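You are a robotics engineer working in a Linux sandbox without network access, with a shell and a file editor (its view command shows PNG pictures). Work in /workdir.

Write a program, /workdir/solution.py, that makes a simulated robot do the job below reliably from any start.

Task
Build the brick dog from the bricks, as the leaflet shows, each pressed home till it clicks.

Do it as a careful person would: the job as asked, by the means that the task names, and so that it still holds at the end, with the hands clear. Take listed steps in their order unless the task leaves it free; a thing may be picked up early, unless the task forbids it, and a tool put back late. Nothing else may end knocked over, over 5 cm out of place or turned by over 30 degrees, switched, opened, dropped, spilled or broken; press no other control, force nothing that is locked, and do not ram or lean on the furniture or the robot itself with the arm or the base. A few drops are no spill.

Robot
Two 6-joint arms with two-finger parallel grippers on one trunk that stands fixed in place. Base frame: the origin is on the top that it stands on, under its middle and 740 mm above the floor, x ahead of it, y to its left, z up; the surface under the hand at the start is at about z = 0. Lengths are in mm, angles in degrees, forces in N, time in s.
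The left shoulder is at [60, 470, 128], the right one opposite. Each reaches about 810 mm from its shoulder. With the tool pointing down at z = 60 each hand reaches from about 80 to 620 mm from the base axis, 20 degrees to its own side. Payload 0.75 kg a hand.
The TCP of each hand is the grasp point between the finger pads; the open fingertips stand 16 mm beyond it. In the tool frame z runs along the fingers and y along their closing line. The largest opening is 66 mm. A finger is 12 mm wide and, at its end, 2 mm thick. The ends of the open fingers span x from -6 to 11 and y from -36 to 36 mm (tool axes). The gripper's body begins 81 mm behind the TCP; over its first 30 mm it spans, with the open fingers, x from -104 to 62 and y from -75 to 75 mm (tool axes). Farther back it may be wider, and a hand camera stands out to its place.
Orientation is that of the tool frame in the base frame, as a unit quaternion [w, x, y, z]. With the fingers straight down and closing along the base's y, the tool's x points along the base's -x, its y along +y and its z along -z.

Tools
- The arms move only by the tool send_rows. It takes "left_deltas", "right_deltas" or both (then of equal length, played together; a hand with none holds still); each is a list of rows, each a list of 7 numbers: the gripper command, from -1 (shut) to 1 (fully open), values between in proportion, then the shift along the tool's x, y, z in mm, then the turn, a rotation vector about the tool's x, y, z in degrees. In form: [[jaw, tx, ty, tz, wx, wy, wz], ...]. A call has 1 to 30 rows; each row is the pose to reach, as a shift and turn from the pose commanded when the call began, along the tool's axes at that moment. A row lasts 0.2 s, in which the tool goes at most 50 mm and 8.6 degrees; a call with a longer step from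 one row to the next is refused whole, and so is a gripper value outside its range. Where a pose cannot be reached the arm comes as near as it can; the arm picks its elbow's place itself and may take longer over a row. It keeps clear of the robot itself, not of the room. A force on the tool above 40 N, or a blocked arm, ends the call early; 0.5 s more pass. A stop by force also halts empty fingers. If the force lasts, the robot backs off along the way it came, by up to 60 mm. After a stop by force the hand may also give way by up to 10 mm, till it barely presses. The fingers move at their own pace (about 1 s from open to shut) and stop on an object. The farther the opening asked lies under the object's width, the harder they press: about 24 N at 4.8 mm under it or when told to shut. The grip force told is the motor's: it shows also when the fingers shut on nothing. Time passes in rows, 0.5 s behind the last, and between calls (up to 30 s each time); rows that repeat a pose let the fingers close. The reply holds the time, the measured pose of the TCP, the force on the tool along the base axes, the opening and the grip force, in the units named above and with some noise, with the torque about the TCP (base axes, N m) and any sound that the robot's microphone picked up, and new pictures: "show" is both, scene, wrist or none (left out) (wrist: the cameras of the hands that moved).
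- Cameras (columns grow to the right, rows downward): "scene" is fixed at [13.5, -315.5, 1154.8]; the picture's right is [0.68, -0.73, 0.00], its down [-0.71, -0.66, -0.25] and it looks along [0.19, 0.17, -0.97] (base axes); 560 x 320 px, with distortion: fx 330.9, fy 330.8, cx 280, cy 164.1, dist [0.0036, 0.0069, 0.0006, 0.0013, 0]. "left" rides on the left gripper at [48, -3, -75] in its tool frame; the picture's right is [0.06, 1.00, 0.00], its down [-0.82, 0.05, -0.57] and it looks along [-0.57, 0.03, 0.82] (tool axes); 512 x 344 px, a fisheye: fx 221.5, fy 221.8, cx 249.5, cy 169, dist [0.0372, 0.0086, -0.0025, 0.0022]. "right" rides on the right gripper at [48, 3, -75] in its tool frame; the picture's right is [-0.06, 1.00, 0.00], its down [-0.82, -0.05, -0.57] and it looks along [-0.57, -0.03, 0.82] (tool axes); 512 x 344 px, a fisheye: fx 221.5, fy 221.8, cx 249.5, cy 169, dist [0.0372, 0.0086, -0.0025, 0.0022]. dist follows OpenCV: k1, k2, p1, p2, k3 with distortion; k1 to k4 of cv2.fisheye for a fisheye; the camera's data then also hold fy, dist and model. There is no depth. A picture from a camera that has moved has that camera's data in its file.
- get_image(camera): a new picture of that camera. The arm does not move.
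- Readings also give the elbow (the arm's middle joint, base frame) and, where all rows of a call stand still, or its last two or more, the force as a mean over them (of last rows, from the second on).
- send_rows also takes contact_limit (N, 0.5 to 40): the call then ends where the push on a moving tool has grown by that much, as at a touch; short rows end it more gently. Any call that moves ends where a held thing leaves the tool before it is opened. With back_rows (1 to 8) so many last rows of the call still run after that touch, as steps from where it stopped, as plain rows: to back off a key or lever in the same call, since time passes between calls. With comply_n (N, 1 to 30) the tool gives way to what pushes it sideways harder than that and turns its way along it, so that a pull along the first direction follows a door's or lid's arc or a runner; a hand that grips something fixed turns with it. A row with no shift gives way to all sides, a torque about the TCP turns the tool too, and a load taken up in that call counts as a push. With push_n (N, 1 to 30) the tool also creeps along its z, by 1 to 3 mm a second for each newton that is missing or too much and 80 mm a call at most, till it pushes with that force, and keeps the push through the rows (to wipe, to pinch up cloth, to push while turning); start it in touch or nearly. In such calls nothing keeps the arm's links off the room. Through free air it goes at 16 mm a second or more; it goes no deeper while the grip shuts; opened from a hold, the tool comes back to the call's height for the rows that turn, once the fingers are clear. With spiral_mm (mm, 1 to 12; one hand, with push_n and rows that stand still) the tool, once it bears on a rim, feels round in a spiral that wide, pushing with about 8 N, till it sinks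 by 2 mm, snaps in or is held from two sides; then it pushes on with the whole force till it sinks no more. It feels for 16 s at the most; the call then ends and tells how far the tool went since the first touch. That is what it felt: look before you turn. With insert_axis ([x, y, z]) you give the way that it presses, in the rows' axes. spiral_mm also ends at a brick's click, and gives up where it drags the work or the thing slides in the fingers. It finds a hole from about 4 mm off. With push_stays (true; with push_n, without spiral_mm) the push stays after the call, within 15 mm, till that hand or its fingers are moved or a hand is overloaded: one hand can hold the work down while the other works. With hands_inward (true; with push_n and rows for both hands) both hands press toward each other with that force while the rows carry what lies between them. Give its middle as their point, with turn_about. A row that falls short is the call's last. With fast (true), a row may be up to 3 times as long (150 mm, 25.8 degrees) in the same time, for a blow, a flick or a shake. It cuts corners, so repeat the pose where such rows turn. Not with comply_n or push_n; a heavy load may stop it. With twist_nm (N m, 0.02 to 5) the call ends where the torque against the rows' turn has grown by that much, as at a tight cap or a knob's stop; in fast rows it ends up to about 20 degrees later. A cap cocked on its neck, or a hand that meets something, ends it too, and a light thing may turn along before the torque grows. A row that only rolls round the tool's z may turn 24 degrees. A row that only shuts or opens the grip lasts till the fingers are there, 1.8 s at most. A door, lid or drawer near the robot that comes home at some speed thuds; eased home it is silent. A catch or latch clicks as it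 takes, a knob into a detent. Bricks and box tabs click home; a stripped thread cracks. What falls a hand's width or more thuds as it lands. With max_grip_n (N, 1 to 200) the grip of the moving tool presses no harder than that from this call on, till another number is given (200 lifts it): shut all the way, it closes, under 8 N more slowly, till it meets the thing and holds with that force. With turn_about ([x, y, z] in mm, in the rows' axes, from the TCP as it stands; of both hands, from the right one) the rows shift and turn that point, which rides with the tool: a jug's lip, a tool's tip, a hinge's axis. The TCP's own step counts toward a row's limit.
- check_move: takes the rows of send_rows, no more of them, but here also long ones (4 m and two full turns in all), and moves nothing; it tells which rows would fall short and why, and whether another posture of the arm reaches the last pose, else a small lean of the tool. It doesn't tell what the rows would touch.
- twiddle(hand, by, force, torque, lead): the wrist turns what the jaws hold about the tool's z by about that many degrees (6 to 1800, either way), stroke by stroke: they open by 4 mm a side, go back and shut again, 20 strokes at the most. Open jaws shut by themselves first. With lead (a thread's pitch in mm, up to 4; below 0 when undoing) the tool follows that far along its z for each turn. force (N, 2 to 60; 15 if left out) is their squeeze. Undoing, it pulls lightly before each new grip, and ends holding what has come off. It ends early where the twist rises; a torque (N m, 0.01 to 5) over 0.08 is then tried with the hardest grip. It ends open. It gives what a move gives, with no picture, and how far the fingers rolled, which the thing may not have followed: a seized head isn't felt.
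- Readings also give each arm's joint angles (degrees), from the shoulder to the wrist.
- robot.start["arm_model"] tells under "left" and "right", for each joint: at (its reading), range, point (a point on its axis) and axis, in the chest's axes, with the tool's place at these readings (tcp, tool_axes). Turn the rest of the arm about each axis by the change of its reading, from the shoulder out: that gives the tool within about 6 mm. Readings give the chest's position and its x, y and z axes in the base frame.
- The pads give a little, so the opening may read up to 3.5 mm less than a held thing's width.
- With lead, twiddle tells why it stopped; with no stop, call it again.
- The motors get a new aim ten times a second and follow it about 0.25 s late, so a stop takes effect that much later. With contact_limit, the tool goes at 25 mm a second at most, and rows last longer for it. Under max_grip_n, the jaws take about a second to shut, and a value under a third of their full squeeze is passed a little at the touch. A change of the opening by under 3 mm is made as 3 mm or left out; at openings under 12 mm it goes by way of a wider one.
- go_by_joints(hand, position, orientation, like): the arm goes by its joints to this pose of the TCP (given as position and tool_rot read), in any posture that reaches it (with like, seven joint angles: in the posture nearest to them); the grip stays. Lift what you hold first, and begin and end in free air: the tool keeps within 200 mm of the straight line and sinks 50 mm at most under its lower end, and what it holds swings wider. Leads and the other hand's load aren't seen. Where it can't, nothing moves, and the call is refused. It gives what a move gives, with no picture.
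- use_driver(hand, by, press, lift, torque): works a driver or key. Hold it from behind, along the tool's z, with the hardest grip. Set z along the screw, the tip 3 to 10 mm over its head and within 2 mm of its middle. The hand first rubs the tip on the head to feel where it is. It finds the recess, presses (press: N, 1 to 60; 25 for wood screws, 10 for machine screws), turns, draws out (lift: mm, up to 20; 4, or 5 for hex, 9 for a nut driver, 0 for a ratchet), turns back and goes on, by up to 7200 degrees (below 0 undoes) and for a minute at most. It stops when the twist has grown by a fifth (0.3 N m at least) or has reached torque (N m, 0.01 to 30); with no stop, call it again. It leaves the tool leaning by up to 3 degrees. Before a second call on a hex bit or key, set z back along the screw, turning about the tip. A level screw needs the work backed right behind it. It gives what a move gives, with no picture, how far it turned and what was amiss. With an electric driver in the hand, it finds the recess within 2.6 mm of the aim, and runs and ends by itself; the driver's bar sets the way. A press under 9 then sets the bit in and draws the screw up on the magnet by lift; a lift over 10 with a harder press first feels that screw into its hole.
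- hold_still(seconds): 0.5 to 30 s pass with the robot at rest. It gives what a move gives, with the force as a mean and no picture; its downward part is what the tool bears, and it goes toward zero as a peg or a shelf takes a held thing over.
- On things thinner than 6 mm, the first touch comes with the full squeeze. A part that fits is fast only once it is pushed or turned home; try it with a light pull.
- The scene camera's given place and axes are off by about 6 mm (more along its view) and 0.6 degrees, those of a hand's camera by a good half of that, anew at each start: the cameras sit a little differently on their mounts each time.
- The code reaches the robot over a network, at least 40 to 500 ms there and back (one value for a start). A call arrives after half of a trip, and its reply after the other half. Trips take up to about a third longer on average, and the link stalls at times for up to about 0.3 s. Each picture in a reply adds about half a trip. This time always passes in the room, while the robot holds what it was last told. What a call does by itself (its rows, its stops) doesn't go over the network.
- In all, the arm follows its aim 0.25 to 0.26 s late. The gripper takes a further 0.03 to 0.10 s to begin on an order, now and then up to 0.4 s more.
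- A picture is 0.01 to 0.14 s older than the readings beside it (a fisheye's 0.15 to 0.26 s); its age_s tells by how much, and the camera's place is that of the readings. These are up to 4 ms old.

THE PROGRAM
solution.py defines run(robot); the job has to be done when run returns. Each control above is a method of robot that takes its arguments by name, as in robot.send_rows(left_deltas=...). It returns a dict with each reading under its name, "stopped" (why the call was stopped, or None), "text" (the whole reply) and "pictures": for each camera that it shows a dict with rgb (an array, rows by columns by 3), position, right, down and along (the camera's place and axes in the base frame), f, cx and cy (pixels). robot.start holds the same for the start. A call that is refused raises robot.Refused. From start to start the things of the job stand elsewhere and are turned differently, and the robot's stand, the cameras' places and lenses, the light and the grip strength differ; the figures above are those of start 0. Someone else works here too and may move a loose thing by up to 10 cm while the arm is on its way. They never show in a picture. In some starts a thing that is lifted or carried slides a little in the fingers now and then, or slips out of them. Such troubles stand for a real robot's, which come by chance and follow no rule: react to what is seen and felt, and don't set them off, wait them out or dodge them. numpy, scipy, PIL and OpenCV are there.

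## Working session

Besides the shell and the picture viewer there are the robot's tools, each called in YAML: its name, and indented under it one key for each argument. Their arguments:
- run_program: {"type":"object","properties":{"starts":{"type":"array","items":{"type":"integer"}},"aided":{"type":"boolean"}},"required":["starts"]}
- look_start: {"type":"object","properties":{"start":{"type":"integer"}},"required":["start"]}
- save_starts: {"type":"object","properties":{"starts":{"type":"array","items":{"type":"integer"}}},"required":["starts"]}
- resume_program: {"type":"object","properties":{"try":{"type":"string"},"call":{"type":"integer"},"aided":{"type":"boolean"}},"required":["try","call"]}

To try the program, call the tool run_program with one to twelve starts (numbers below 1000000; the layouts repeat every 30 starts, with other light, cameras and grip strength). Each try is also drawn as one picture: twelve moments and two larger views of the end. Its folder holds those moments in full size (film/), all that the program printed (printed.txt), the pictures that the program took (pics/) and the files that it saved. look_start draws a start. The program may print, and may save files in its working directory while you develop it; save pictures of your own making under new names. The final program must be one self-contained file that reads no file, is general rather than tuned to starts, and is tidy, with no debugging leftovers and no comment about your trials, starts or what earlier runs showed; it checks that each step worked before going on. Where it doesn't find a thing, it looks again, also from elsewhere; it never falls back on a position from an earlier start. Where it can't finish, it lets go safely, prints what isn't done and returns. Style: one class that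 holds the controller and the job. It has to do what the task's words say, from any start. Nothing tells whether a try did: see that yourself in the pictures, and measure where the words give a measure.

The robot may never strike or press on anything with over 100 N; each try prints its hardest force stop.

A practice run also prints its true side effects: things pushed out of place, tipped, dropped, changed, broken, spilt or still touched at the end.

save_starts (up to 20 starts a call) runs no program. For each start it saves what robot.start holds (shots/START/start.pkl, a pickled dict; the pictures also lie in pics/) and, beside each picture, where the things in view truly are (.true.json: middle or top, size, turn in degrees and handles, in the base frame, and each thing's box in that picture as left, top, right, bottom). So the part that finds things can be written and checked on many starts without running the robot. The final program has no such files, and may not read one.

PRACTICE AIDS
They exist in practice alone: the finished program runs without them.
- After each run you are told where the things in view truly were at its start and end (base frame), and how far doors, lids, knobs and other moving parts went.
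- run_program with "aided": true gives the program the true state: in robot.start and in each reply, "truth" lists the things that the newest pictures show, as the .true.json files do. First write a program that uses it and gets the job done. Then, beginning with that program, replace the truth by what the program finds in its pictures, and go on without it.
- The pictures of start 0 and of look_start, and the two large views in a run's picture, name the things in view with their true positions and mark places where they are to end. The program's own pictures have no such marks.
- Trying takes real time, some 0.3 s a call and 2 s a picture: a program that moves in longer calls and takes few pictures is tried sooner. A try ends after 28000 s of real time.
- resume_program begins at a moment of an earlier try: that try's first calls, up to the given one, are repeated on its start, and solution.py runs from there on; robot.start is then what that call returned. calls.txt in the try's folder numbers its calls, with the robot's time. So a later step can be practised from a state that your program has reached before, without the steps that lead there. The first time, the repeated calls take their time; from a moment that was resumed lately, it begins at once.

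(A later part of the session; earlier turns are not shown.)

View /workdir/tmp/a.png

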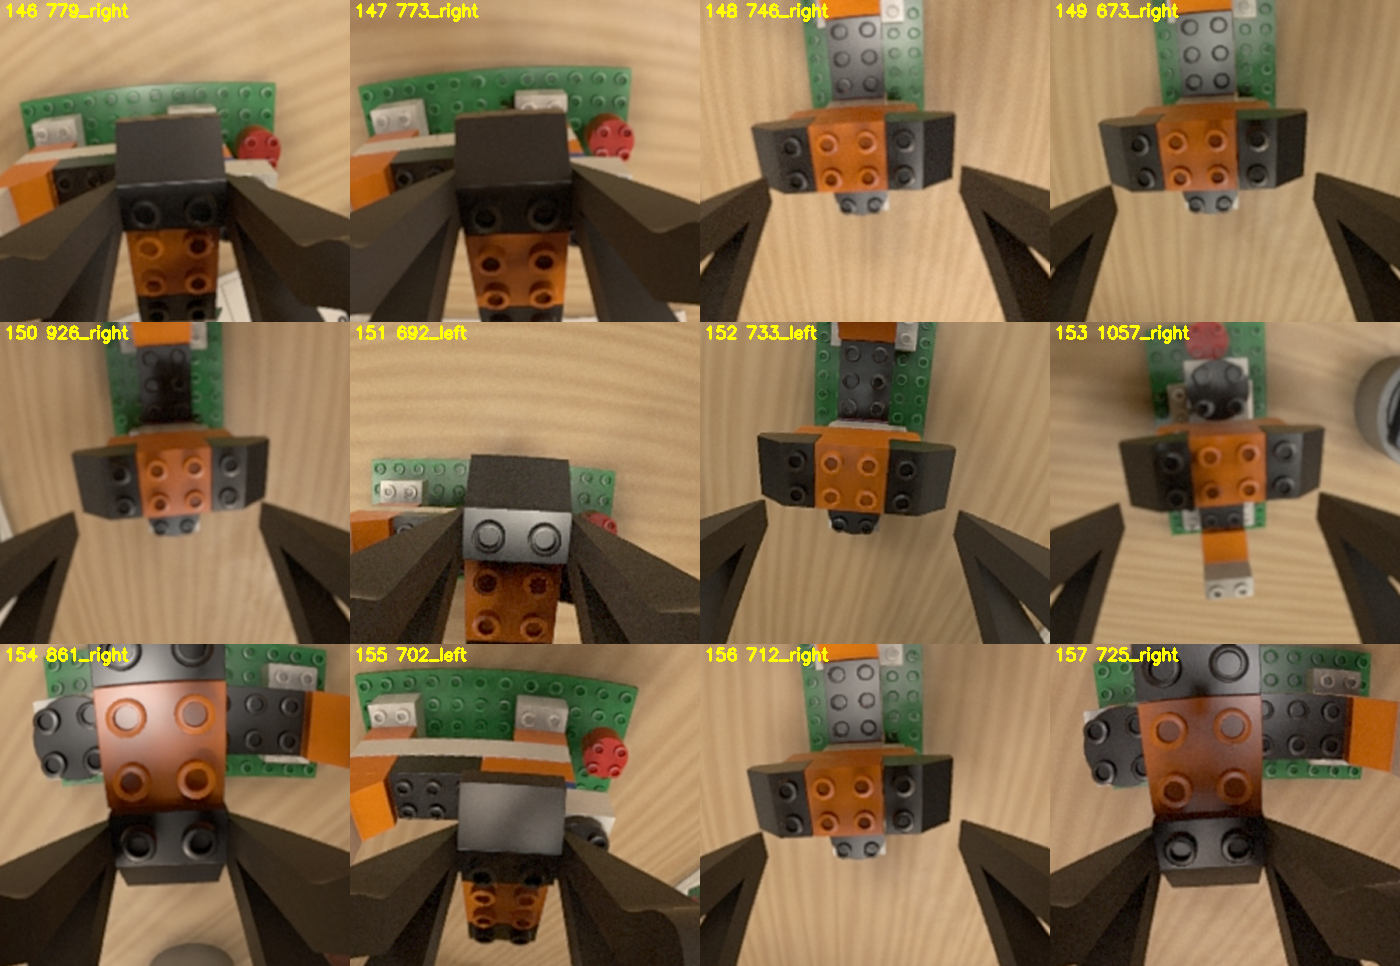

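run_program:
  starts: [158,159,160,161,162,163,164,165,166]
  aided: false

```text
start 158: the program ran to its end; ended at 1474 s after 685 calls; force stops 0; side effects: none; picture: runs/060_start158/film.png
truly, at the start (base frame, mm): green base plate middle [74.0, 140.0, 5.0], turned 165.0 degrees; white two-by-four brick middle [118.0, -81.0, 12.0], turned -65.0 degrees; white two-by-four brick middle [237.0, -351.0, 12.0], turned -21.0 degrees; red round brick middle [397.0, -50.0, 12.0], turned 40.0 degrees; orange two-by-two brick middle [230.0, -263.0, 12.0], turned -28.0 degrees; orange two-by-two brick middle [403.0, -205.0, 12.0], turned -96.0 degrees; white two-by-eight brick middle [415.0, 180.0, 12.0], turned 87.0 degrees; orange two-by-two brick middle [13.0, -146.0, 12.0], turned -134.0 degrees; black two-by-three brick middle [309.0, 432.0, 12.0], turned -16.0 degrees; orange two-by-three brick middle [461.0, 333.0, 12.0], turned -57.0 degrees; orange two-by-two sloped brick middle [337.0, 162.0, 12.0], turned -54.0 degrees; blue two-by-three building plate middle [297.0, -155.0, 5.0], turned -77.0 degrees; white one-by-two brick middle [311.0, 224.0, 12.0], turned -129.0 degrees; white two-by-four brick middle [261.0, 61.0, 12.0], turned -69.0 degrees; orange two-by-four brick middle [234.0, 290.0, 12.0], turned 67.0 degrees; black round plate middle [223.0, -488.0, 5.0], turned 179.0 degrees
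truly, at the end (base frame, mm): green base plate middle [77.0, 141.0, 5.0], turned 166.0 degrees; white two-by-four brick middle [108.0, 134.0, 101.0], turned 166.0 degrees; red round brick middle [155.0, 122.0, 18.0], turned 76.0 degrees; orange two-by-two brick middle [92.0, 138.0, 140.0], turned -104.0 degrees; white two-by-eight brick middle [61.0, 145.0, 57.0], turned 166.0 degrees; orange two-by-two brick middle [15.0, 157.0, 76.0], turned -104.0 degrees; black two-by-three brick middle [54.0, 147.0, 76.0], turned -14.0 degrees; orange two-by-two sloped brick middle [15.0, 157.0, 95.0], turned -14.0 degrees; white one-by-two brick middle [7.0, 159.0, 114.0], turned -104.0 degrees; white two-by-four brick middle [15.0, 157.0, 18.0], turned -104.0 degrees; orange two-by-four brick middle [92.0, 138.0, 121.0], turned 76.0 degrees; black round plate middle [123.0, 130.0, 114.0], turned -104.0 degrees; orange two-by-two brick middle [15.0, 157.0, 37.0], turned -14.0 degrees; black two-by-two sloped brick middle [85.0, 107.0, 140.0], turned -104.0 degrees; black two-by-two sloped brick middle [100.0, 169.0, 140.0], turned 76.0 degrees; black dog picture middle [292.0, 530.0, 16.0], turned -90.0 degrees
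The dog is built, and every piece has clicked home.

start 159: the program ran to its end; ended at 1414 s after 667 calls; force stops 0; side effects: none; picture: runs/060_start159/film.png
truly, at the start (base frame, mm): green base plate middle [145.0, -168.0, 5.0], turned -116.0 degrees; white two-by-four brick middle [190.0, -390.0, 12.0], turned -33.0 degrees; white two-by-four brick middle [293.0, -339.0, 12.0], turned 1.0 degrees; red round brick middle [367.0, -254.0, 12.0], turned 73.0 degrees; orange two-by-two brick middle [289.0, -136.0, 12.0], turned 123.0 degrees; orange two-by-two brick middle [481.0, -285.0, 12.0], turned -95.0 degrees; white two-by-eight brick middle [410.0, -44.0, 12.0], turned -71.0 degrees; orange two-by-two brick middle [290.0, -492.0, 12.0], turned 128.0 degrees; black two-by-three brick middle [353.0, 167.0, 12.0], turned -121.0 degrees; orange two-by-three brick middle [278.0, 104.0, 12.0], turned -140.0 degrees; orange two-by-two sloped brick middle [477.0, 174.0, 12.0], turned -149.0 degrees; blue two-by-three building plate middle [395.0, -405.0, 5.0], turned -164.0 degrees; white one-by-two brick middle [377.0, -156.0, 12.0], turned 0.0 degrees; white two-by-four brick middle [213.0, -520.0, 12.0], turned 48.0 degrees; orange two-by-four brick middle [367.0, 72.0, 12.0], turned 176.0 degrees; black round plate middle [272.0, -252.0, 5.0], turned -92.0 degrees
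truly, at the end (base frame, mm): green base plate middle [134.0, -170.0, 5.0], turned -112.0 degrees; white two-by-four brick middle [122.0, -200.0, 101.0], turned 68.0 degrees; white two-by-four brick middle [158.0, -111.0, 18.0], turned 158.0 degrees; red round brick middle [104.0, -245.0, 18.0], turned 68.0 degrees; orange two-by-two brick middle [158.0, -111.0, 37.0], turned 158.0 degrees; orange two-by-two brick middle [128.0, -185.0, 140.0], turned -112.0 degrees; white two-by-eight brick middle [140.0, -156.0, 57.0], turned -112.0 degrees; orange two-by-two brick middle [158.0, -111.0, 76.0], turned 158.0 degrees; black two-by-three brick middle [143.0, -148.0, 76.0], turned -112.0 degrees; orange two-by-three brick middle [125.0, -193.0, 76.0], turned -112.0 degrees; orange two-by-two sloped brick middle [158.0, -111.0, 95.0], turned -112.0 degrees; blue two-by-three building plate middle [125.0, -193.0, 89.0], turned -112.0 degrees; white one-by-two brick middle [161.0, -104.0, 114.0], turned -22.0 degrees; white two-by-four brick middle [122.0, -200.0, 18.0], turned 158.0 degrees; black round plate middle [116.0, -215.0, 114.0], turned -112.0 degrees; orange two-by-two brick middle [122.0, -200.0, 37.0], turned -112.0 degrees
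Trying again: a move was stopped
The dog is built, and every piece has clicked home.

start 160: the program ran to its end; ended at 1601 s after 717 calls; force stops 0; side effects: none; picture: runs/060_start160/film.png
truly, at the start (base frame, mm): green base plate middle [321.0, -122.0, 5.0], turned -91.0 degrees; white two-by-four brick middle [342.0, -431.0, 12.0], turned 56.0 degrees; white two-by-four brick middle [190.0, -174.0, 12.0], turned 116.0 degrees; red round brick middle [428.0, -291.0, 12.0], turned 10.0 degrees; orange two-by-two brick middle [382.0, -354.0, 12.0], turned -171.0 degrees; orange two-by-two brick middle [442.0, -183.0, 12.0], turned 27.0 degrees; white two-by-eight brick middle [473.0, 145.0, 12.0], turned -80.0 degrees; orange two-by-two brick middle [407.0, -54.0, 12.0], turned -79.0 degrees; black two-by-three brick middle [252.0, 95.0, 12.0], turned 142.0 degrees; orange two-by-three brick middle [354.0, 80.0, 12.0], turned -176.0 degrees; blue two-by-three building plate middle [352.0, -530.0, 5.0], turned 155.0 degrees; white one-by-two brick middle [385.0, 320.0, 12.0], turned 83.0 degrees; white two-by-four brick middle [188.0, -550.0, 12.0], turned -59.0 degrees; orange two-by-four brick middle [189.0, -78.0, 12.0], turned -69.0 degrees; black round plate middle [465.0, -461.0, 5.0], turned -172.0 degrees; orange two-by-two brick middle [440.0, 2.0, 12.0], turned -60.0 degrees
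truly, at the end (base frame, mm): green base plate middle [316.0, -125.0, 5.0], turned -89.0 degrees; white two-by-four brick middle [318.0, -189.0, 18.0], turned 1.0 degrees; white two-by-four brick middle [316.0, -93.0, 18.0], turned 1.0 degrees; red round brick middle [315.0, -45.0, 18.0], turned 91.0 degrees; orange two-by-two brick middle [316.0, -109.0, 140.0], turned -89.0 degrees; orange two-by-two brick middle [318.0, -189.0, 37.0], turned 1.0 degrees; white two-by-eight brick middle [317.0, -141.0, 57.0], turned -89.0 degrees; orange two-by-two brick middle [316.0, -93.0, 37.0], turned -89.0 degrees; black two-by-three brick middle [317.0, -149.0, 76.0], turned -89.0 degrees; orange two-by-three brick middle [316.0, -101.0, 76.0], turned 91.0 degrees; orange two-by-two sloped brick middle [318.0, -189.0, 95.0], turned 91.0 degrees; blue two-by-three building plate middle [316.0, -101.0, 89.0], turned -89.0 degrees; white one-by-two brick middle [318.0, -197.0, 114.0], turned 1.0 degrees; white two-by-four brick middle [316.0, -93.0, 101.0], turned -89.0 degrees; orange two-by-four brick middle [316.0, -109.0, 121.0], turned -179.0 degrees; black round plate middle [315.0, -77.0, 114.0], turned -89.0 degrees
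The dog is built, and every piece has clicked home.

start 161: the program ran to its end; ended at 1352 s after 677 calls; force stops 0; side effects: none; picture: runs/060_start161/film.png
truly, at the start (base frame, mm): green base plate middle [224.0, -114.0, 5.0], turned -19.0 degrees; white two-by-four brick middle [390.0, -247.0, 12.0], turned 31.0 degrees; white two-by-four brick middle [141.0, -272.0, 12.0], turned 137.0 degrees; red round brick middle [279.0, -504.0, 12.0], turned -38.0 degrees; orange two-by-two brick middle [293.0, -3.0, 12.0], turned -172.0 degrees; orange two-by-two brick middle [355.0, -343.0, 12.0], turned -153.0 degrees; white two-by-eight brick middle [231.0, 185.0, 12.0], turned 52.0 degrees; orange two-by-two brick middle [311.0, -408.0, 12.0], turned -57.0 degrees; black two-by-three brick middle [151.0, 66.0, 12.0], turned 114.0 degrees; orange two-by-three brick middle [445.0, -99.0, 12.0], turned -157.0 degrees; orange two-by-two sloped brick middle [425.0, 284.0, 12.0], turned -91.0 degrees; blue two-by-three building plate middle [609.0, -303.0, 5.0], turned 132.0 degrees; white one-by-two brick middle [234.0, 76.0, 12.0], turned -169.0 degrees; white two-by-four brick middle [345.0, 21.0, 12.0], turned -84.0 degrees; orange two-by-four brick middle [503.0, 238.0, 12.0], turned 0.0 degrees; black round plate middle [263.0, -311.0, 5.0], turned 59.0 degrees
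truly, at the end (base frame, mm): green base plate middle [220.0, -126.0, 5.0], turned -14.0 degrees; white two-by-four brick middle [158.0, -110.0, 18.0], turned 76.0 degrees; white two-by-four brick middle [251.0, -133.0, 18.0], turned 76.0 degrees; red round brick middle [298.0, -145.0, 18.0], turned -14.0 degrees; orange two-by-two brick middle [158.0, -110.0, 76.0], turned -104.0 degrees; orange two-by-two brick middle [158.0, -110.0, 37.0], turned -104.0 degrees; white two-by-eight brick middle [205.0, -122.0, 57.0], turned -14.0 degrees; orange two-by-two brick middle [251.0, -133.0, 37.0], turned -14.0 degrees; black two-by-three brick middle [197.0, -120.0, 76.0], turned -14.0 degrees; orange two-by-three brick middle [243.0, -131.0, 76.0], turned 166.0 degrees; orange two-by-two sloped brick middle [158.0, -111.0, 95.0], turned -14.0 degrees; blue two-by-three building plate middle [243.0, -131.0, 89.0], turned 166.0 degrees; white one-by-two brick middle [150.0, -109.0, 114.0], turned -104.0 degrees; white two-by-four brick middle [251.0, -133.0, 101.0], turned 166.0 degrees; orange two-by-four brick middle [236.0, -130.0, 121.0], turned -104.0 degrees; black round plate middle [267.0, -137.0, 114.0], turned -14.0 degrees
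The dog is built, and every piece has clicked home.

start 162: the program ran to its end; ended at 1455 s after 984 calls; force stops 0; side effects: none; picture: runs/060_start162/film.png
truly, at the start (base frame, mm): green base plate middle [153.0, -120.0, 5.0], turned -11.0 degrees; white two-by-four brick middle [318.0, -230.0, 12.0], turned -164.0 degrees; white two-by-four brick middle [103.0, -251.0, 12.0], turned -27.0 degrees; red round brick middle [428.0, -66.0, 12.0], turned 143.0 degrees; orange two-by-two brick middle [403.0, -269.0, 12.0], turned -18.0 degrees; orange two-by-two brick middle [222.0, -282.0, 12.0], turned 94.0 degrees; white two-by-eight brick middle [300.0, 214.0, 12.0], turned -102.0 degrees; orange two-by-two brick middle [352.0, -110.0, 12.0], turned -96.0 degrees; black two-by-three brick middle [387.0, 211.0, 12.0], turned 106.0 degrees; orange two-by-three brick middle [466.0, 222.0, 12.0], turned 44.0 degrees; orange two-by-two sloped brick middle [198.0, 0.0, 12.0], turned -116.0 degrees; blue two-by-three building plate middle [332.0, -424.0, 5.0], turned -26.0 degrees; white one-by-two brick middle [279.0, -18.0, 12.0], turned -114.0 degrees; white two-by-four brick middle [411.0, -475.0, 12.0], turned 102.0 degrees; orange two-by-four brick middle [53.0, 170.0, 12.0], turned 14.0 degrees; black round plate middle [116.0, -313.0, 5.0], turned 1.0 degrees
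truly, at the end (base frame, mm): green base plate middle [153.0, -134.0, 5.0], turned -12.0 degrees; white two-by-four brick middle [90.0, -121.0, 18.0], turned -102.0 degrees; white two-by-four brick middle [184.0, -141.0, 18.0], turned -102.0 degrees; red round brick middle [231.0, -150.0, 18.0], turned -12.0 degrees; orange two-by-two brick middle [184.0, -141.0, 37.0], turned -12.0 degrees; orange two-by-two brick middle [90.0, -121.0, 76.0], turned -102.0 degrees; white two-by-eight brick middle [137.0, -131.0, 57.0], turned 168.0 degrees; orange two-by-two brick middle [90.0, -121.0, 37.0], turned -102.0 degrees; black two-by-three brick middle [129.0, -129.0, 76.0], turned 168.0 degrees; orange two-by-three brick middle [176.0, -139.0, 76.0], turned 168.0 degrees; orange two-by-two sloped brick middle [90.0, -121.0, 95.0], turned -12.0 degrees; blue two-by-three building plate middle [176.0, -139.0, 89.0], turned -12.0 degrees; white one-by-two brick middle [82.0, -119.0, 114.0], turned 78.0 degrees; white two-by-four brick middle [184.0, -141.0, 101.0], turned 168.0 degrees; orange two-by-four brick middle [168.0, -138.0, 121.0], turned 78.0 degrees; black round plate middle [200.0, -144.0, 114.0], turned -102.0 degrees
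The dog is built, and every piece has clicked home.

start 163: the program ran to its end; ended at 1313 s after 608 calls; force stops 0; side effects: none; picture: runs/060_start163/film.png
truly, at the start (base frame, mm): green base plate middle [392.0, -146.0, 5.0], turned -71.0 degrees; white two-by-four brick middle [162.0, -291.0, 12.0], turned -51.0 degrees; white two-by-four brick middle [173.0, -155.0, 12.0], turned -2.0 degrees; red round brick middle [264.0, -271.0, 12.0], turned 35.0 degrees; orange two-by-two brick middle [391.0, -427.0, 12.0], turned -44.0 degrees; orange two-by-two brick middle [276.0, -396.0, 12.0], turned 90.0 degrees; white two-by-eight brick middle [346.0, 52.0, 12.0], turned -89.0 degrees; orange two-by-two brick middle [167.0, -572.0, 12.0], turned 116.0 degrees; black two-by-three brick middle [246.0, -29.0, 12.0], turned 30.0 degrees; orange two-by-three brick middle [404.0, 14.0, 12.0], turned 114.0 degrees; orange two-by-two sloped brick middle [285.0, 231.0, 12.0], turned -162.0 degrees; blue two-by-three building plate middle [307.0, -475.0, 5.0], turned -174.0 degrees; white one-by-two brick middle [157.0, -2.0, 12.0], turned 75.0 degrees; white two-by-four brick middle [419.0, -329.0, 12.0], turned 145.0 degrees; orange two-by-four brick middle [242.0, 163.0, 12.0], turned 179.0 degrees; black round plate middle [374.0, -519.0, 5.0], turned 36.0 degrees
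truly, at the end (base frame, mm): green base plate middle [386.0, -151.0, 5.0], turned -72.0 degrees; white two-by-four brick middle [377.0, -120.0, 18.0], turned -162.0 degrees; white two-by-four brick middle [376.0, -121.0, 101.0], turned 108.0 degrees; red round brick middle [362.0, -75.0, 18.0], turned 108.0 degrees; orange two-by-two brick middle [377.0, -120.0, 37.0], turned -72.0 degrees; orange two-by-two brick middle [406.0, -212.0, 37.0], turned 108.0 degrees; white two-by-eight brick middle [391.0, -166.0, 57.0], turned -72.0 degrees; orange two-by-two brick middle [406.0, -212.0, 76.0], turned -72.0 degrees; black two-by-three brick middle [394.0, -174.0, 76.0], turned 108.0 degrees; orange two-by-three brick middle [379.0, -128.0, 76.0], turned -72.0 degrees; orange two-by-two sloped brick middle [406.0, -212.0, 95.0], turned 108.0 degrees; blue two-by-three building plate middle [379.0, -128.0, 89.0], turned -72.0 degrees; white one-by-two brick middle [408.0, -220.0, 114.0], turned -162.0 degrees; white two-by-four brick middle [406.0, -212.0, 18.0], turned -162.0 degrees; orange two-by-four brick middle [381.0, -136.0, 121.0], turned 18.0 degrees; black round plate middle [371.0, -105.0, 114.0], turned 108.0 degrees
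The dog is built, and every piece has clicked home.

start 164: the program ran to its end; ended at 1200 s after 583 calls; force stops 0; side effects: none; picture: runs/060_start164/film.png
truly, at the start (base frame, mm): green base plate middle [153.0, 16.0, 5.0], turned 92.0 degrees; white two-by-four brick middle [425.0, 102.0, 12.0], turned 116.0 degrees; white two-by-four brick middle [317.0, -322.0, 12.0], turned -69.0 degrees; red round brick middle [403.0, -276.0, 12.0], turned 140.0 degrees; orange two-by-two brick middle [509.0, -354.0, 12.0], turned 109.0 degrees; orange two-by-two brick middle [243.0, -113.0, 12.0], turned 137.0 degrees; white two-by-eight brick middle [391.0, -41.0, 12.0], turned 155.0 degrees; orange two-by-two brick middle [318.0, -169.0, 12.0], turned -82.0 degrees; black two-by-three brick middle [431.0, 215.0, 12.0], turned -170.0 degrees; orange two-by-three brick middle [232.0, 383.0, 12.0], turned -4.0 degrees; orange two-by-two sloped brick middle [87.0, 337.0, 12.0], turned 34.0 degrees; blue two-by-three building plate middle [191.0, -312.0, 5.0], turned 48.0 degrees; white one-by-two brick middle [283.0, 149.0, 12.0], turned 58.0 degrees; white two-by-four brick middle [269.0, 2.0, 12.0], turned -138.0 degrees; orange two-by-four brick middle [215.0, 183.0, 12.0], turned 81.0 degrees; black round plate middle [243.0, -192.0, 5.0], turned 164.0 degrees
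truly, at the end (base frame, mm): green base plate middle [152.0, 3.0, 5.0], turned 93.0 degrees; white two-by-four brick middle [148.0, 67.0, 18.0], turned -177.0 degrees; white two-by-four brick middle [153.0, -29.0, 101.0], turned -87.0 degrees; red round brick middle [156.0, -76.0, 18.0], turned -177.0 degrees; orange two-by-two brick middle [148.0, 67.0, 76.0], turned -177.0 degrees; white two-by-eight brick middle [151.0, 19.0, 57.0], turned -87.0 degrees; orange two-by-two brick middle [152.0, -12.0, 140.0], turned 3.0 degrees; black two-by-three brick middle [150.0, 27.0, 76.0], turned -87.0 degrees; orange two-by-two sloped brick middle [148.0, 67.0, 95.0], turned -87.0 degrees; white one-by-two brick middle [147.0, 75.0, 114.0], turned 3.0 degrees; white two-by-four brick middle [154.0, -29.0, 18.0], turned -177.0 degrees; orange two-by-four brick middle [152.0, -13.0, 121.0], turned 3.0 degrees; black round plate middle [154.0, -45.0, 114.0], turned -177.0 degrees; black two-by-two sloped brick middle [120.0, -14.0, 140.0], turned -177.0 degrees; black two-by-two sloped brick middle [184.0, -11.0, 140.0], turned 3.0 degrees; black dog picture middle [292.0, 530.0, 16.0], turned -90.0 degrees
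The dog is built, and every piece has clicked home.

start 165: the program ran to its end; ended at 1383 s after 616 calls; force stops 1, the hardest at 41 N; side effects: none; picture: runs/060_start165/film.png
truly, at the start (base frame, mm): green base plate middle [238.0, -52.0, 5.0], turned 131.0 degrees; white two-by-four brick middle [501.0, -323.0, 12.0], turned -14.0 degrees; white two-by-four brick middle [140.0, -215.0, 12.0], turned 83.0 degrees; red round brick middle [347.0, -344.0, 12.0], turned -162.0 degrees; orange two-by-two brick middle [237.0, -228.0, 12.0], turned 66.0 degrees; orange two-by-two brick middle [205.0, -333.0, 12.0], turned -114.0 degrees; white two-by-eight brick middle [68.0, 138.0, 12.0], turned -68.0 degrees; orange two-by-two brick middle [418.0, -148.0, 12.0], turned -97.0 degrees; black two-by-three brick middle [397.0, 25.0, 12.0], turned 124.0 degrees; orange two-by-three brick middle [348.0, 100.0, 12.0], turned 136.0 degrees; orange two-by-two sloped brick middle [384.0, 237.0, 12.0], turned -68.0 degrees; blue two-by-three building plate middle [460.0, -216.0, 5.0], turned 161.0 degrees; white one-by-two brick middle [265.0, 268.0, 12.0], turned -26.0 degrees; white two-by-four brick middle [400.0, -77.0, 12.0], turned -124.0 degrees; orange two-by-four brick middle [455.0, 364.0, 12.0], turned -112.0 degrees; black round plate middle [340.0, -279.0, 5.0], turned -1.0 degrees
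truly, at the end (base frame, mm): green base plate middle [232.0, -59.0, 5.0], turned 134.0 degrees; white two-by-four brick middle [210.0, -36.0, 101.0], turned 134.0 degrees; white two-by-four brick middle [210.0, -36.0, 18.0], turned 44.0 degrees; red round brick middle [177.0, -2.0, 18.0], turned -136.0 degrees; orange two-by-two brick middle [276.0, -106.0, 37.0], turned 44.0 degrees; orange two-by-two brick middle [276.0, -106.0, 76.0], turned -46.0 degrees; white two-by-eight brick middle [243.0, -71.0, 57.0], turned -46.0 degrees; orange two-by-two brick middle [210.0, -36.0, 37.0], turned -136.0 degrees; black two-by-three brick middle [249.0, -77.0, 76.0], turned 134.0 degrees; orange two-by-three brick middle [215.0, -42.0, 76.0], turned 134.0 degrees; orange two-by-two sloped brick middle [276.0, -106.0, 95.0], turned 134.0 degrees; blue two-by-three building plate middle [215.0, -42.0, 89.0], turned 134.0 degrees; white one-by-two brick middle [282.0, -112.0, 114.0], turned 44.0 degrees; white two-by-four brick middle [276.0, -106.0, 18.0], turned -136.0 degrees; orange two-by-four brick middle [221.0, -48.0, 121.0], turned 44.0 degrees; black round plate middle [199.0, -25.0, 114.0], turned 134.0 degrees
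Trying again: the fingers do not get down beside the white 1x2
The dog is built, and every piece has clicked home.

start 166: the program ran to its end; ended at 1517 s after 684 calls; force stops 0; side effects: none; picture: runs/060_start166/film.png
truly, at the start (base frame, mm): green base plate middle [243.0, -102.0, 5.0], turned 134.0 degrees; white two-by-four brick middle [213.0, -262.0, 12.0], turned 99.0 degrees; white two-by-four brick middle [279.0, -309.0, 12.0], turned 59.0 degrees; red round brick middle [317.0, -538.0, 12.0], turned 161.0 degrees; orange two-by-two brick middle [396.0, -595.0, 12.0], turned 104.0 degrees; orange two-by-two brick middle [357.0, -403.0, 12.0], turned -1.0 degrees; white two-by-eight brick middle [361.0, 102.0, 12.0], turned 172.0 degrees; orange two-by-two brick middle [385.0, -257.0, 12.0], turned -48.0 degrees; black two-by-three brick middle [327.0, 265.0, 12.0], turned -41.0 degrees; orange two-by-three brick middle [150.0, 148.0, 12.0], turned 62.0 degrees; orange two-by-two sloped brick middle [467.0, -61.0, 12.0], turned 105.0 degrees; blue two-by-three building plate middle [205.0, -398.0, 5.0], turned 79.0 degrees; white one-by-two brick middle [241.0, 251.0, 12.0], turned 117.0 degrees; white two-by-four brick middle [474.0, -467.0, 12.0], turned 43.0 degrees; orange two-by-four brick middle [382.0, 177.0, 12.0], turned -133.0 degrees; black round plate middle [471.0, -212.0, 5.0], turned 21.0 degrees
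truly, at the end (base frame, mm): green base plate middle [229.0, -100.0, 5.0], turned 136.0 degrees; white two-by-four brick middle [207.0, -78.0, 101.0], turned 136.0 degrees; white two-by-four brick middle [275.0, -145.0, 18.0], turned 46.0 degrees; red round brick middle [172.0, -44.0, 18.0], turned -44.0 degrees; orange two-by-two brick middle [275.0, -145.0, 76.0], turned -134.0 degrees; orange two-by-two brick middle [207.0, -78.0, 37.0], turned 46.0 degrees; white two-by-eight brick middle [241.0, -111.0, 57.0], turned 136.0 degrees; orange two-by-two brick middle [275.0, -145.0, 37.0], turned -44.0 degrees; black two-by-three brick middle [247.0, -117.0, 76.0], turned -44.0 degrees; orange two-by-three brick middle [212.0, -83.0, 76.0], turned 136.0 degrees; orange two-by-two sloped brick middle [275.0, -145.0, 95.0], turned 135.0 degrees; blue two-by-three building plate middle [212.0, -83.0, 89.0], turned 136.0 degrees; white one-by-two brick middle [281.0, -150.0, 114.0], turned 46.0 degrees; white two-by-four brick middle [207.0, -78.0, 18.0], turned 46.0 degrees; orange two-by-four brick middle [218.0, -89.0, 121.0], turned 46.0 degrees; black round plate middle [195.0, -67.0, 114.0], turned -44.0 degrees
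Trying again: the black round is not under the fingers
The dog is built, and every piece has clicked home.
```

run_program:
  starts: [167,168,169,170,171,172,173,174,175]
  aided: false

```text
start 167: the program ran to its end; ended at 1336 s after 806 calls; force stops 1, the hardest at 40 N; side effects: none; picture: runs/061_start167/film.png
truly, at the start (base frame, mm): green base plate middle [296.0, -186.0, 5.0], turned -94.0 degrees; white two-by-four brick middle [451.0, -70.0, 12.0], turned 171.0 degrees; white two-by-four brick middle [400.0, -323.0, 12.0], turned -115.0 degrees; red round brick middle [206.0, -136.0, 12.0], turned -12.0 degrees; orange two-by-two brick middle [389.0, -128.0, 12.0], turned 150.0 degrees; orange two-by-two brick middle [205.0, -357.0, 12.0], turned -2.0 degrees; white two-by-eight brick middle [444.0, 129.0, 12.0], turned -102.0 degrees; orange two-by-two brick middle [425.0, -229.0, 12.0], turned 111.0 degrees; black two-by-three brick middle [296.0, 170.0, 12.0], turned -180.0 degrees; orange two-by-three brick middle [282.0, 268.0, 12.0], turned -14.0 degrees; orange two-by-two sloped brick middle [60.0, 160.0, 12.0], turned -104.0 degrees; blue two-by-three building plate middle [177.0, -532.0, 5.0], turned -100.0 degrees; white one-by-two brick middle [253.0, -27.0, 12.0], turned -32.0 degrees; white two-by-four brick middle [328.0, -477.0, 12.0], turned 52.0 degrees; orange two-by-four brick middle [349.0, -6.0, 12.0], turned 174.0 degrees; black round plate middle [176.0, -615.0, 5.0], turned 14.0 degrees
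truly, at the end (base frame, mm): green base plate middle [275.0, -198.0, 5.0], turned -92.0 degrees; white two-by-four brick middle [276.0, -166.0, 101.0], turned 89.0 degrees; white two-by-four brick middle [273.0, -262.0, 18.0], turned 178.0 degrees; red round brick middle [277.0, -118.0, 18.0], turned -2.0 degrees; orange two-by-two brick middle [276.0, -166.0, 37.0], turned 89.0 degrees; orange two-by-two brick middle [275.0, -182.0, 140.0], turned 89.0 degrees; white two-by-eight brick middle [274.0, -214.0, 57.0], turned -91.0 degrees; orange two-by-two brick middle [273.0, -262.0, 76.0], turned 179.0 degrees; black two-by-three brick middle [274.0, -222.0, 76.0], turned 89.0 degrees; orange two-by-three brick middle [275.0, -174.0, 76.0], turned -92.0 degrees; orange two-by-two sloped brick middle [273.0, -262.0, 95.0], turned 89.0 degrees; blue two-by-three building plate middle [275.0, -174.0, 89.0], turned 89.0 degrees; white one-by-two brick middle [273.0, -270.0, 114.0], turned -2.0 degrees; white two-by-four brick middle [276.0, -166.0, 18.0], turned -2.0 degrees; orange two-by-four brick middle [275.0, -182.0, 121.0], turned 179.0 degrees; black round plate middle [276.0, -150.0, 114.0], turned 89.0 degrees
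The dog is built, and every piece has clicked home.

start 168: the program ran to its end; ended at 1588 s after 684 calls; force stops 0; side effects: none; picture: runs/061_start168/film.png
truly, at the start (base frame, mm): green base plate middle [410.0, 34.0, 5.0], turned 138.0 degrees; white two-by-four brick middle [340.0, -291.0, 12.0], turned 174.0 degrees; white two-by-four brick middle [406.0, -160.0, 12.0], turned 171.0 degrees; red round brick middle [242.0, -124.0, 12.0], turned -106.0 degrees; orange two-by-two brick middle [486.0, -212.0, 12.0], turned -111.0 degrees; orange two-by-two brick middle [421.0, -288.0, 12.0], turned -150.0 degrees; white two-by-eight brick middle [222.0, 24.0, 12.0], turned -130.0 degrees; orange two-by-two brick middle [158.0, -270.0, 12.0], turned -83.0 degrees; black two-by-three brick middle [341.0, -107.0, 12.0], turned -92.0 degrees; orange two-by-three brick middle [209.0, 224.0, 12.0], turned -51.0 degrees; orange two-by-two sloped brick middle [386.0, 318.0, 12.0], turned 45.0 degrees; blue two-by-three building plate middle [326.0, -355.0, 5.0], turned 118.0 degrees; white one-by-two brick middle [96.0, 320.0, 12.0], turned -88.0 degrees; white two-by-four brick middle [390.0, -360.0, 12.0], turned -81.0 degrees; orange two-by-four brick middle [355.0, 205.0, 12.0], turned 73.0 degrees; black round plate middle [355.0, -229.0, 5.0], turned -131.0 degrees
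truly, at the end (base frame, mm): green base plate middle [399.0, 46.0, 5.0], turned 139.0 degrees; white two-by-four brick middle [448.0, 4.0, 18.0], turned -131.0 degrees; white two-by-four brick middle [375.0, 67.0, 18.0], turned -131.0 degrees; red round brick middle [339.0, 98.0, 18.0], turned -131.0 degrees; orange two-by-two brick middle [387.0, 56.0, 140.0], turned -41.0 degrees; white two-by-eight brick middle [411.0, 35.0, 57.0], turned -41.0 degrees; orange two-by-two brick middle [448.0, 4.0, 76.0], turned -41.0 degrees; black two-by-three brick middle [418.0, 30.0, 76.0], turned -41.0 degrees; orange two-by-three brick middle [381.0, 61.0, 76.0], turned -41.0 degrees; orange two-by-two sloped brick middle [448.0, 4.0, 95.0], turned 139.0 degrees; blue two-by-three building plate middle [381.0, 61.0, 89.0], turned -41.0 degrees; white one-by-two brick middle [454.0, -1.0, 114.0], turned 50.0 degrees; white two-by-four brick middle [375.0, 67.0, 101.0], turned -41.0 degrees; orange two-by-four brick middle [387.0, 56.0, 121.0], turned 49.0 degrees; black round plate middle [363.0, 77.0, 114.0], turned -40.0 degrees; orange two-by-two brick middle [375.0, 67.0, 37.0], turned -41.0 degrees
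The dog is built, and every piece has clicked home.

start 169: the program ran to its end; ended at 1254 s after 631 calls; force stops 0; side effects: none; picture: runs/061_start169/film.png
truly, at the start (base frame, mm): green base plate middle [159.0, -145.0, 5.0], turned -10.0 degrees; white two-by-four brick middle [280.0, -295.0, 12.0], turned -129.0 degrees; white two-by-four brick middle [461.0, -394.0, 12.0], turned 32.0 degrees; red round brick middle [368.0, -279.0, 12.0], turned 62.0 degrees; orange two-by-two brick middle [428.0, -45.0, 12.0], turned 109.0 degrees; orange two-by-two brick middle [221.0, -428.0, 12.0], turned 52.0 degrees; white two-by-eight brick middle [502.0, 124.0, 12.0], turned 34.0 degrees; orange two-by-two brick middle [384.0, -170.0, 12.0], turned 150.0 degrees; black two-by-three brick middle [361.0, -50.0, 12.0], turned 140.0 degrees; orange two-by-three brick middle [418.0, 23.0, 12.0], turned 170.0 degrees; orange two-by-two sloped brick middle [283.0, 39.0, 12.0], turned 12.0 degrees; blue two-by-three building plate middle [288.0, -499.0, 5.0], turned 43.0 degrees; white one-by-two brick middle [333.0, 86.0, 12.0], turned -120.0 degrees; white two-by-four brick middle [471.0, -513.0, 12.0], turned 51.0 degrees; orange two-by-four brick middle [112.0, 196.0, 12.0], turned 36.0 degrees; black round plate middle [471.0, -270.0, 5.0], turned 48.0 degrees
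truly, at the end (base frame, mm): green base plate middle [155.0, -148.0, 5.0], turned -10.0 degrees; white two-by-four brick middle [218.0, -159.0, 18.0], turned -100.0 degrees; white two-by-four brick middle [124.0, -142.0, 101.0], turned -10.0 degrees; red round brick middle [76.0, -135.0, 18.0], turned 170.0 degrees; orange two-by-two brick middle [218.0, -159.0, 76.0], turned -10.0 degrees; orange two-by-two brick middle [139.0, -145.0, 140.0], turned 80.0 degrees; white two-by-eight brick middle [171.0, -151.0, 57.0], turned 170.0 degrees; orange two-by-two brick middle [218.0, -159.0, 37.0], turned 170.0 degrees; black two-by-three brick middle [179.0, -152.0, 76.0], turned -10.0 degrees; orange two-by-three brick middle [131.0, -144.0, 76.0], turned 170.0 degrees; orange two-by-two sloped brick middle [218.0, -159.0, 95.0], turned 170.0 degrees; white one-by-two brick middle [226.0, -160.0, 114.0], turned -100.0 degrees; white two-by-four brick middle [123.0, -143.0, 18.0], turned 80.0 degrees; orange two-by-four brick middle [139.0, -145.0, 121.0], turned 80.0 degrees; black round plate middle [108.0, -140.0, 114.0], turned -100.0 degrees; orange two-by-two brick middle [123.0, -143.0, 37.0], turned 80.0 degrees
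Trying again: the fingers do not get down beside the black slope
The dog is built, and every piece has clicked home.

start 170: the program ran to its end; ended at 1344 s after 644 calls; force stops 0; side effects: none; picture: runs/061_start170/film.png
truly, at the start (base frame, mm): green base plate middle [335.0, -229.0, 5.0], turned -87.0 degrees; white two-by-four brick middle [178.0, -272.0, 12.0], turned -153.0 degrees; white two-by-four brick middle [346.0, -598.0, 12.0], turned -28.0 degrees; red round brick middle [292.0, -93.0, 12.0], turned 82.0 degrees; orange two-by-two brick middle [426.0, -181.0, 12.0], turned 3.0 degrees; orange two-by-two brick middle [441.0, -298.0, 12.0], turned -171.0 degrees; white two-by-eight brick middle [493.0, -253.0, 12.0], turned -92.0 degrees; orange two-by-two brick middle [345.0, -369.0, 12.0], turned -18.0 degrees; black two-by-three brick middle [480.0, -87.0, 12.0], turned 31.0 degrees; orange two-by-three brick middle [402.0, -52.0, 12.0], turned 74.0 degrees; orange two-by-two sloped brick middle [559.0, 139.0, 12.0], turned -1.0 degrees; blue two-by-three building plate middle [418.0, -437.0, 5.0], turned 93.0 degrees; white one-by-two brick middle [166.0, 188.0, 12.0], turned 112.0 degrees; white two-by-four brick middle [269.0, -421.0, 12.0], turned -150.0 degrees; orange two-by-four brick middle [365.0, 117.0, 12.0], turned -42.0 degrees; black round plate middle [446.0, -585.0, 5.0], turned 121.0 degrees
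truly, at the end (base frame, mm): green base plate middle [330.0, -224.0, 5.0], turned -82.0 degrees; white two-by-four brick middle [326.0, -192.0, 101.0], turned -82.0 degrees; white two-by-four brick middle [339.0, -287.0, 18.0], turned 8.0 degrees; red round brick middle [320.0, -144.0, 18.0], turned 8.0 degrees; orange two-by-two brick middle [326.0, -192.0, 37.0], turned 8.0 degrees; orange two-by-two brick middle [339.0, -287.0, 37.0], turned -172.0 degrees; white two-by-eight brick middle [332.0, -239.0, 57.0], turned -82.0 degrees; orange two-by-two brick middle [339.0, -287.0, 76.0], turned 98.0 degrees; black two-by-three brick middle [333.0, -247.0, 76.0], turned -82.0 degrees; orange two-by-three brick middle [327.0, -200.0, 76.0], turned 98.0 degrees; orange two-by-two sloped brick middle [339.0, -287.0, 95.0], turned 98.0 degrees; blue two-by-three building plate middle [327.0, -200.0, 89.0], turned 98.0 degrees; white one-by-two brick middle [340.0, -295.0, 114.0], turned -172.0 degrees; white two-by-four brick middle [326.0, -192.0, 18.0], turned -172.0 degrees; orange two-by-four brick middle [328.0, -208.0, 121.0], turned -172.0 degrees; black round plate middle [324.0, -176.0, 114.0], turned -82.0 degrees
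Trying again: the plate is not where it was
The dog is built, and every piece has clicked home.

start 171: the program ran to its end; ended at 1320 s after 595 calls; force stops 0; side effects: none; picture: runs/061_start171/film.png
truly, at the start (base frame, mm): green base plate middle [149.0, -83.0, 5.0], turned 99.0 degrees; white two-by-four brick middle [400.0, -181.0, 12.0], turned -128.0 degrees; white two-by-four brick middle [304.0, -62.0, 12.0], turned 166.0 degrees; red round brick middle [48.0, -211.0, 12.0], turned -8.0 degrees; orange two-by-two brick middle [392.0, -37.0, 12.0], turned 92.0 degrees; orange two-by-two brick middle [453.0, -311.0, 12.0], turned -167.0 degrees; white two-by-eight brick middle [183.0, 76.0, 12.0], turned 5.0 degrees; orange two-by-two brick middle [220.0, -279.0, 12.0], turned -87.0 degrees; black two-by-three brick middle [377.0, 46.0, 12.0], turned 156.0 degrees; orange two-by-three brick middle [317.0, 141.0, 12.0], turned -95.0 degrees; orange two-by-two sloped brick middle [255.0, 222.0, 12.0], turned 19.0 degrees; blue two-by-three building plate middle [252.0, -424.0, 5.0], turned -11.0 degrees; white one-by-two brick middle [46.0, 75.0, 12.0], turned -10.0 degrees; white two-by-four brick middle [291.0, -194.0, 12.0], turned -113.0 degrees; orange two-by-four brick middle [246.0, 389.0, 12.0], turned 178.0 degrees; black round plate middle [212.0, -225.0, 5.0], turned 77.0 degrees
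truly, at the end (base frame, mm): green base plate middle [149.0, -84.0, 5.0], turned 101.0 degrees; white two-by-four brick middle [161.0, -147.0, 18.0], turned -169.0 degrees; white two-by-four brick middle [143.0, -53.0, 101.0], turned -79.0 degrees; red round brick middle [133.0, -6.0, 18.0], turned -79.0 degrees; orange two-by-two brick middle [161.0, -147.0, 37.0], turned 11.0 degrees; orange two-by-two brick middle [146.0, -68.0, 140.0], turned -169.0 degrees; white two-by-eight brick middle [152.0, -100.0, 57.0], turned 101.0 degrees; orange two-by-two brick middle [161.0, -147.0, 76.0], turned -79.0 degrees; black two-by-three brick middle [153.0, -108.0, 76.0], turned 101.0 degrees; orange two-by-two sloped brick middle [161.0, -147.0, 95.0], turned 101.0 degrees; white one-by-two brick middle [162.0, -155.0, 114.0], turned 11.0 degrees; white two-by-four brick middle [142.0, -53.0, 18.0], turned -169.0 degrees; orange two-by-four brick middle [146.0, -68.0, 121.0], turned -169.0 degrees; black round plate middle [140.0, -37.0, 114.0], turned -169.0 degrees; orange two-by-two brick middle [142.0, -53.0, 37.0], turned -169.0 degrees; black two-by-two sloped brick middle [114.0, -75.0, 140.0], turned -169.0 degrees
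The dog is built, and every piece has clicked home.

start 172: the program ran to its end; ended at 1919 s after 813 calls; force stops 1, the hardest at 40 N; side effects: none; picture: runs/061_start172/film.png
truly, at the start (base frame, mm): green base plate middle [406.0, 15.0, 5.0], turned -177.0 degrees; white two-by-four brick middle [278.0, -281.0, 12.0], turned -129.0 degrees; white two-by-four brick middle [422.0, -362.0, 12.0], turned -92.0 degrees; red round brick middle [347.0, 136.0, 12.0], turned 6.0 degrees; orange two-by-two brick middle [203.0, -406.0, 12.0], turned 61.0 degrees; orange two-by-two brick middle [182.0, -201.0, 12.0], turned 57.0 degrees; white two-by-eight brick middle [345.0, -181.0, 12.0], turned 35.0 degrees; orange two-by-two brick middle [480.0, -375.0, 12.0], turned -106.0 degrees; black two-by-three brick middle [96.0, 117.0, 12.0], turned -54.0 degrees; orange two-by-three brick middle [375.0, 274.0, 12.0], turned -11.0 degrees; orange two-by-two sloped brick middle [102.0, 321.0, 12.0], turned 137.0 degrees; blue two-by-three building plate middle [338.0, -417.0, 5.0], turned 50.0 degrees; white one-by-two brick middle [498.0, 268.0, 12.0], turned 64.0 degrees; white two-by-four brick middle [250.0, -90.0, 12.0], turned -4.0 degrees; orange two-by-four brick middle [460.0, 175.0, 12.0], turned 99.0 degrees; black round plate middle [444.0, -111.0, 5.0], turned -117.0 degrees
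truly, at the end (base frame, mm): green base plate middle [394.0, 20.0, 5.0], turned 180.0 degrees; white two-by-four brick middle [362.0, 20.0, 18.0], turned -90.0 degrees; white two-by-four brick middle [362.0, 20.0, 101.0], turned 0.0 degrees; red round brick middle [314.0, 20.0, 18.0], turned 90.0 degrees; orange two-by-two brick middle [378.0, 20.0, 140.0], turned -90.0 degrees; orange two-by-two brick middle [362.0, 20.0, 37.0], turned 90.0 degrees; white two-by-eight brick middle [410.0, 20.0, 57.0], turned 180.0 degrees; orange two-by-two brick middle [458.0, 20.0, 76.0], turned -90.0 degrees; black two-by-three brick middle [418.0, 20.0, 76.0], turned 0.0 degrees; orange two-by-three brick middle [370.0, 20.0, 76.0], turned 0.0 degrees; orange two-by-two sloped brick middle [458.0, 19.0, 95.0], turned 180.0 degrees; blue two-by-three building plate middle [370.0, 20.0, 89.0], turned 0.0 degrees; white one-by-two brick middle [466.0, 19.0, 114.0], turned -90.0 degrees; white two-by-four brick middle [458.0, 20.0, 18.0], turned -90.0 degrees; orange two-by-four brick middle [378.0, 20.0, 121.0], turned 90.0 degrees; black round plate middle [346.0, 20.0, 114.0], turned -90.0 degrees
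Trying again: the plate is not where it was
Trying again: the plate is not where it was
The dog is built, and every piece has clicked home.

start 173: the program ran to its end; ended at 1552 s after 665 calls; force stops 0; side effects: none; picture: runs/061_start173/film.png
truly, at the start (base frame, mm): green base plate middle [320.0, -101.0, 5.0], turned -89.0 degrees; white two-by-four brick middle [378.0, -343.0, 12.0], turned 14.0 degrees; white two-by-four brick middle [426.0, -266.0, 12.0], turned -107.0 degrees; red round brick middle [207.0, -206.0, 12.0], turned -4.0 degrees; orange two-by-two brick middle [212.0, -120.0, 12.0], turned 14.0 degrees; orange two-by-two brick middle [235.0, -425.0, 12.0], turned -178.0 degrees; white two-by-eight brick middle [275.0, 75.0, 12.0], turned -138.0 degrees; orange two-by-two brick middle [420.0, -8.0, 12.0], turned 99.0 degrees; black two-by-three brick middle [372.0, 157.0, 12.0], turned -94.0 degrees; orange two-by-three brick middle [379.0, 57.0, 12.0], turned -67.0 degrees; orange two-by-two sloped brick middle [359.0, 231.0, 12.0], turned -39.0 degrees; blue two-by-three building plate middle [294.0, -530.0, 5.0], turned 138.0 degrees; white one-by-two brick middle [191.0, 297.0, 12.0], turned 81.0 degrees; white two-by-four brick middle [263.0, -318.0, 12.0], turned 140.0 degrees; orange two-by-four brick middle [292.0, 190.0, 12.0], turned 93.0 degrees; black round plate middle [428.0, -177.0, 5.0], turned -78.0 degrees
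truly, at the end (base frame, mm): green base plate middle [321.0, -102.0, 5.0], turned -88.0 degrees; white two-by-four brick middle [324.0, -166.0, 18.0], turned 2.0 degrees; white two-by-four brick middle [320.0, -70.0, 18.0], turned -178.0 degrees; red round brick middle [318.0, -22.0, 18.0], turned -88.0 degrees; orange two-by-two brick middle [320.0, -70.0, 37.0], turned 2.0 degrees; orange two-by-two brick middle [324.0, -166.0, 76.0], turned -88.0 degrees; white two-by-eight brick middle [322.0, -118.0, 57.0], turned -88.0 degrees; orange two-by-two brick middle [321.0, -86.0, 140.0], turned 92.0 degrees; black two-by-three brick middle [322.0, -126.0, 76.0], turned -88.0 degrees; orange two-by-three brick middle [320.0, -78.0, 76.0], turned -88.0 degrees; orange two-by-two sloped brick middle [324.0, -166.0, 95.0], turned 92.0 degrees; blue two-by-three building plate middle [320.0, -78.0, 89.0], turned -88.0 degrees; white one-by-two brick middle [324.0, -174.0, 114.0], turned 2.0 degrees; white two-by-four brick middle [320.0, -70.0, 101.0], turned -88.0 degrees; orange two-by-four brick middle [321.0, -86.0, 121.0], turned 2.0 degrees; black round plate middle [319.0, -54.0, 114.0], turned 2.0 degrees
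The dog is built, and every piece has clicked home.

start 174: the program ran to its end; ended at 1718 s after 706 calls; force stops 2, the hardest at 40 N; side effects: none; picture: runs/061_start174/film.png
truly, at the start (base frame, mm): green base plate middle [221.0, -82.0, 5.0], turned -172.0 degrees; white two-by-four brick middle [370.0, 111.0, 12.0], turned -111.0 degrees; white two-by-four brick middle [155.0, -316.0, 12.0], turned 39.0 degrees; red round brick middle [201.0, 30.0, 12.0], turned -88.0 degrees; orange two-by-two brick middle [313.0, -282.0, 12.0], turned -62.0 degrees; orange two-by-two brick middle [339.0, -218.0, 12.0], turned -179.0 degrees; white two-by-eight brick middle [109.0, 78.0, 12.0], turned 106.0 degrees; orange two-by-two brick middle [440.0, -340.0, 12.0], turned -95.0 degrees; black two-by-three brick middle [336.0, 20.0, 12.0], turned -23.0 degrees; orange two-by-three brick middle [415.0, -36.0, 12.0], turned 95.0 degrees; orange two-by-two sloped brick middle [239.0, 243.0, 12.0], turned -59.0 degrees; blue two-by-three building plate middle [142.0, -222.0, 5.0], turned 37.0 degrees; white one-by-two brick middle [405.0, 183.0, 12.0], turned 129.0 degrees; white two-by-four brick middle [398.0, -128.0, 12.0], turned -154.0 degrees; orange two-by-four brick middle [267.0, 36.0, 12.0], turned -77.0 degrees; black round plate middle [388.0, -244.0, 5.0], turned 88.0 degrees
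truly, at the end (base frame, mm): green base plate middle [223.0, -99.0, 5.0], turned -171.0 degrees; white two-by-four brick middle [254.0, -94.0, 101.0], turned -171.0 degrees; white two-by-four brick middle [159.0, -108.0, 18.0], turned 99.0 degrees; red round brick middle [302.0, -87.0, 18.0], turned -81.0 degrees; orange two-by-two brick middle [159.0, -108.0, 37.0], turned 9.0 degrees; orange two-by-two brick middle [159.0, -108.0, 76.0], turned -171.0 degrees; white two-by-eight brick middle [207.0, -101.0, 57.0], turned 9.0 degrees; orange two-by-two brick middle [254.0, -94.0, 37.0], turned 9.0 degrees; black two-by-three brick middle [199.0, -102.0, 76.0], turned -171.0 degrees; orange two-by-three brick middle [246.0, -95.0, 76.0], turned 9.0 degrees; orange two-by-two sloped brick middle [159.0, -108.0, 95.0], turned 9.0 degrees; blue two-by-three building plate middle [246.0, -95.0, 89.0], turned 9.0 degrees; white one-by-two brick middle [151.0, -110.0, 114.0], turned 99.0 degrees; white two-by-four brick middle [254.0, -94.0, 18.0], turned -81.0 degrees; orange two-by-four brick middle [238.0, -96.0, 121.0], turned -81.0 degrees; black round plate middle [270.0, -91.0, 114.0], turned 9.0 degrees
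Trying again: the fingers do not get down beside the black 2x3
The dog is built, and every piece has clicked home.

start 175: the program ran to its end; ended at 1442 s after 644 calls; force stops 0; side effects: none; picture: runs/061_start175/film.png
truly, at the start (base frame, mm): green base plate middle [259.0, 8.0, 5.0], turned -92.0 degrees; white two-by-four brick middle [240.0, 189.0, 12.0], turned 46.0 degrees; white two-by-four brick middle [384.0, -145.0, 12.0], turned 146.0 degrees; red round brick middle [336.0, -239.0, 12.0], turned 103.0 degrees; orange two-by-two brick middle [312.0, -301.0, 12.0], turned -147.0 degrees; orange two-by-two brick middle [497.0, -265.0, 12.0], turned -100.0 degrees; white two-by-eight brick middle [312.0, 257.0, 12.0], turned -82.0 degrees; orange two-by-two brick middle [52.0, -207.0, 12.0], turned 153.0 degrees; black two-by-three brick middle [360.0, 34.0, 12.0], turned 81.0 degrees; orange two-by-three brick middle [210.0, 421.0, 12.0], turned 87.0 degrees; orange two-by-two sloped brick middle [367.0, 125.0, 12.0], turned 105.0 degrees; white one-by-two brick middle [420.0, 205.0, 12.0], turned 80.0 degrees; white two-by-four brick middle [406.0, -49.0, 12.0], turned 48.0 degrees; orange two-by-four brick middle [524.0, 319.0, 12.0], turned 140.0 degrees; black round plate middle [440.0, -240.0, 5.0], turned 17.0 degrees; orange two-by-two brick middle [68.0, 132.0, 12.0], turned 103.0 degrees
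truly, at the end (base frame, mm): green base plate middle [256.0, 11.0, 5.0], turned -91.0 degrees; white two-by-four brick middle [257.0, 43.0, 18.0], turned 179.0 degrees; white two-by-four brick middle [255.0, -53.0, 18.0], turned 179.0 degrees; red round brick middle [258.0, 91.0, 18.0], turned 179.0 degrees; orange two-by-two brick middle [255.0, -53.0, 37.0], turned -91.0 degrees; orange two-by-two brick middle [256.0, 27.0, 140.0], turned -91.0 degrees; white two-by-eight brick middle [256.0, -5.0, 57.0], turned -91.0 degrees; orange two-by-two brick middle [255.0, -53.0, 76.0], turned 179.0 degrees; black two-by-three brick middle [256.0, -13.0, 76.0], turned 89.0 degrees; orange two-by-three brick middle [257.0, 35.0, 76.0], turned 89.0 degrees; orange two-by-two sloped brick middle [255.0, -53.0, 95.0], turned 89.0 degrees; white one-by-two brick middle [255.0, -61.0, 114.0], turned -1.0 degrees; white two-by-four brick middle [257.0, 43.0, 101.0], turned 89.0 degrees; orange two-by-four brick middle [256.0, 27.0, 121.0], turned -1.0 degrees; black round plate middle [257.0, 59.0, 114.0], turned -1.0 degrees; orange two-by-two brick middle [257.0, 43.0, 37.0], turned 179.0 degrees
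The dog is built, and every piece has clicked home.
```

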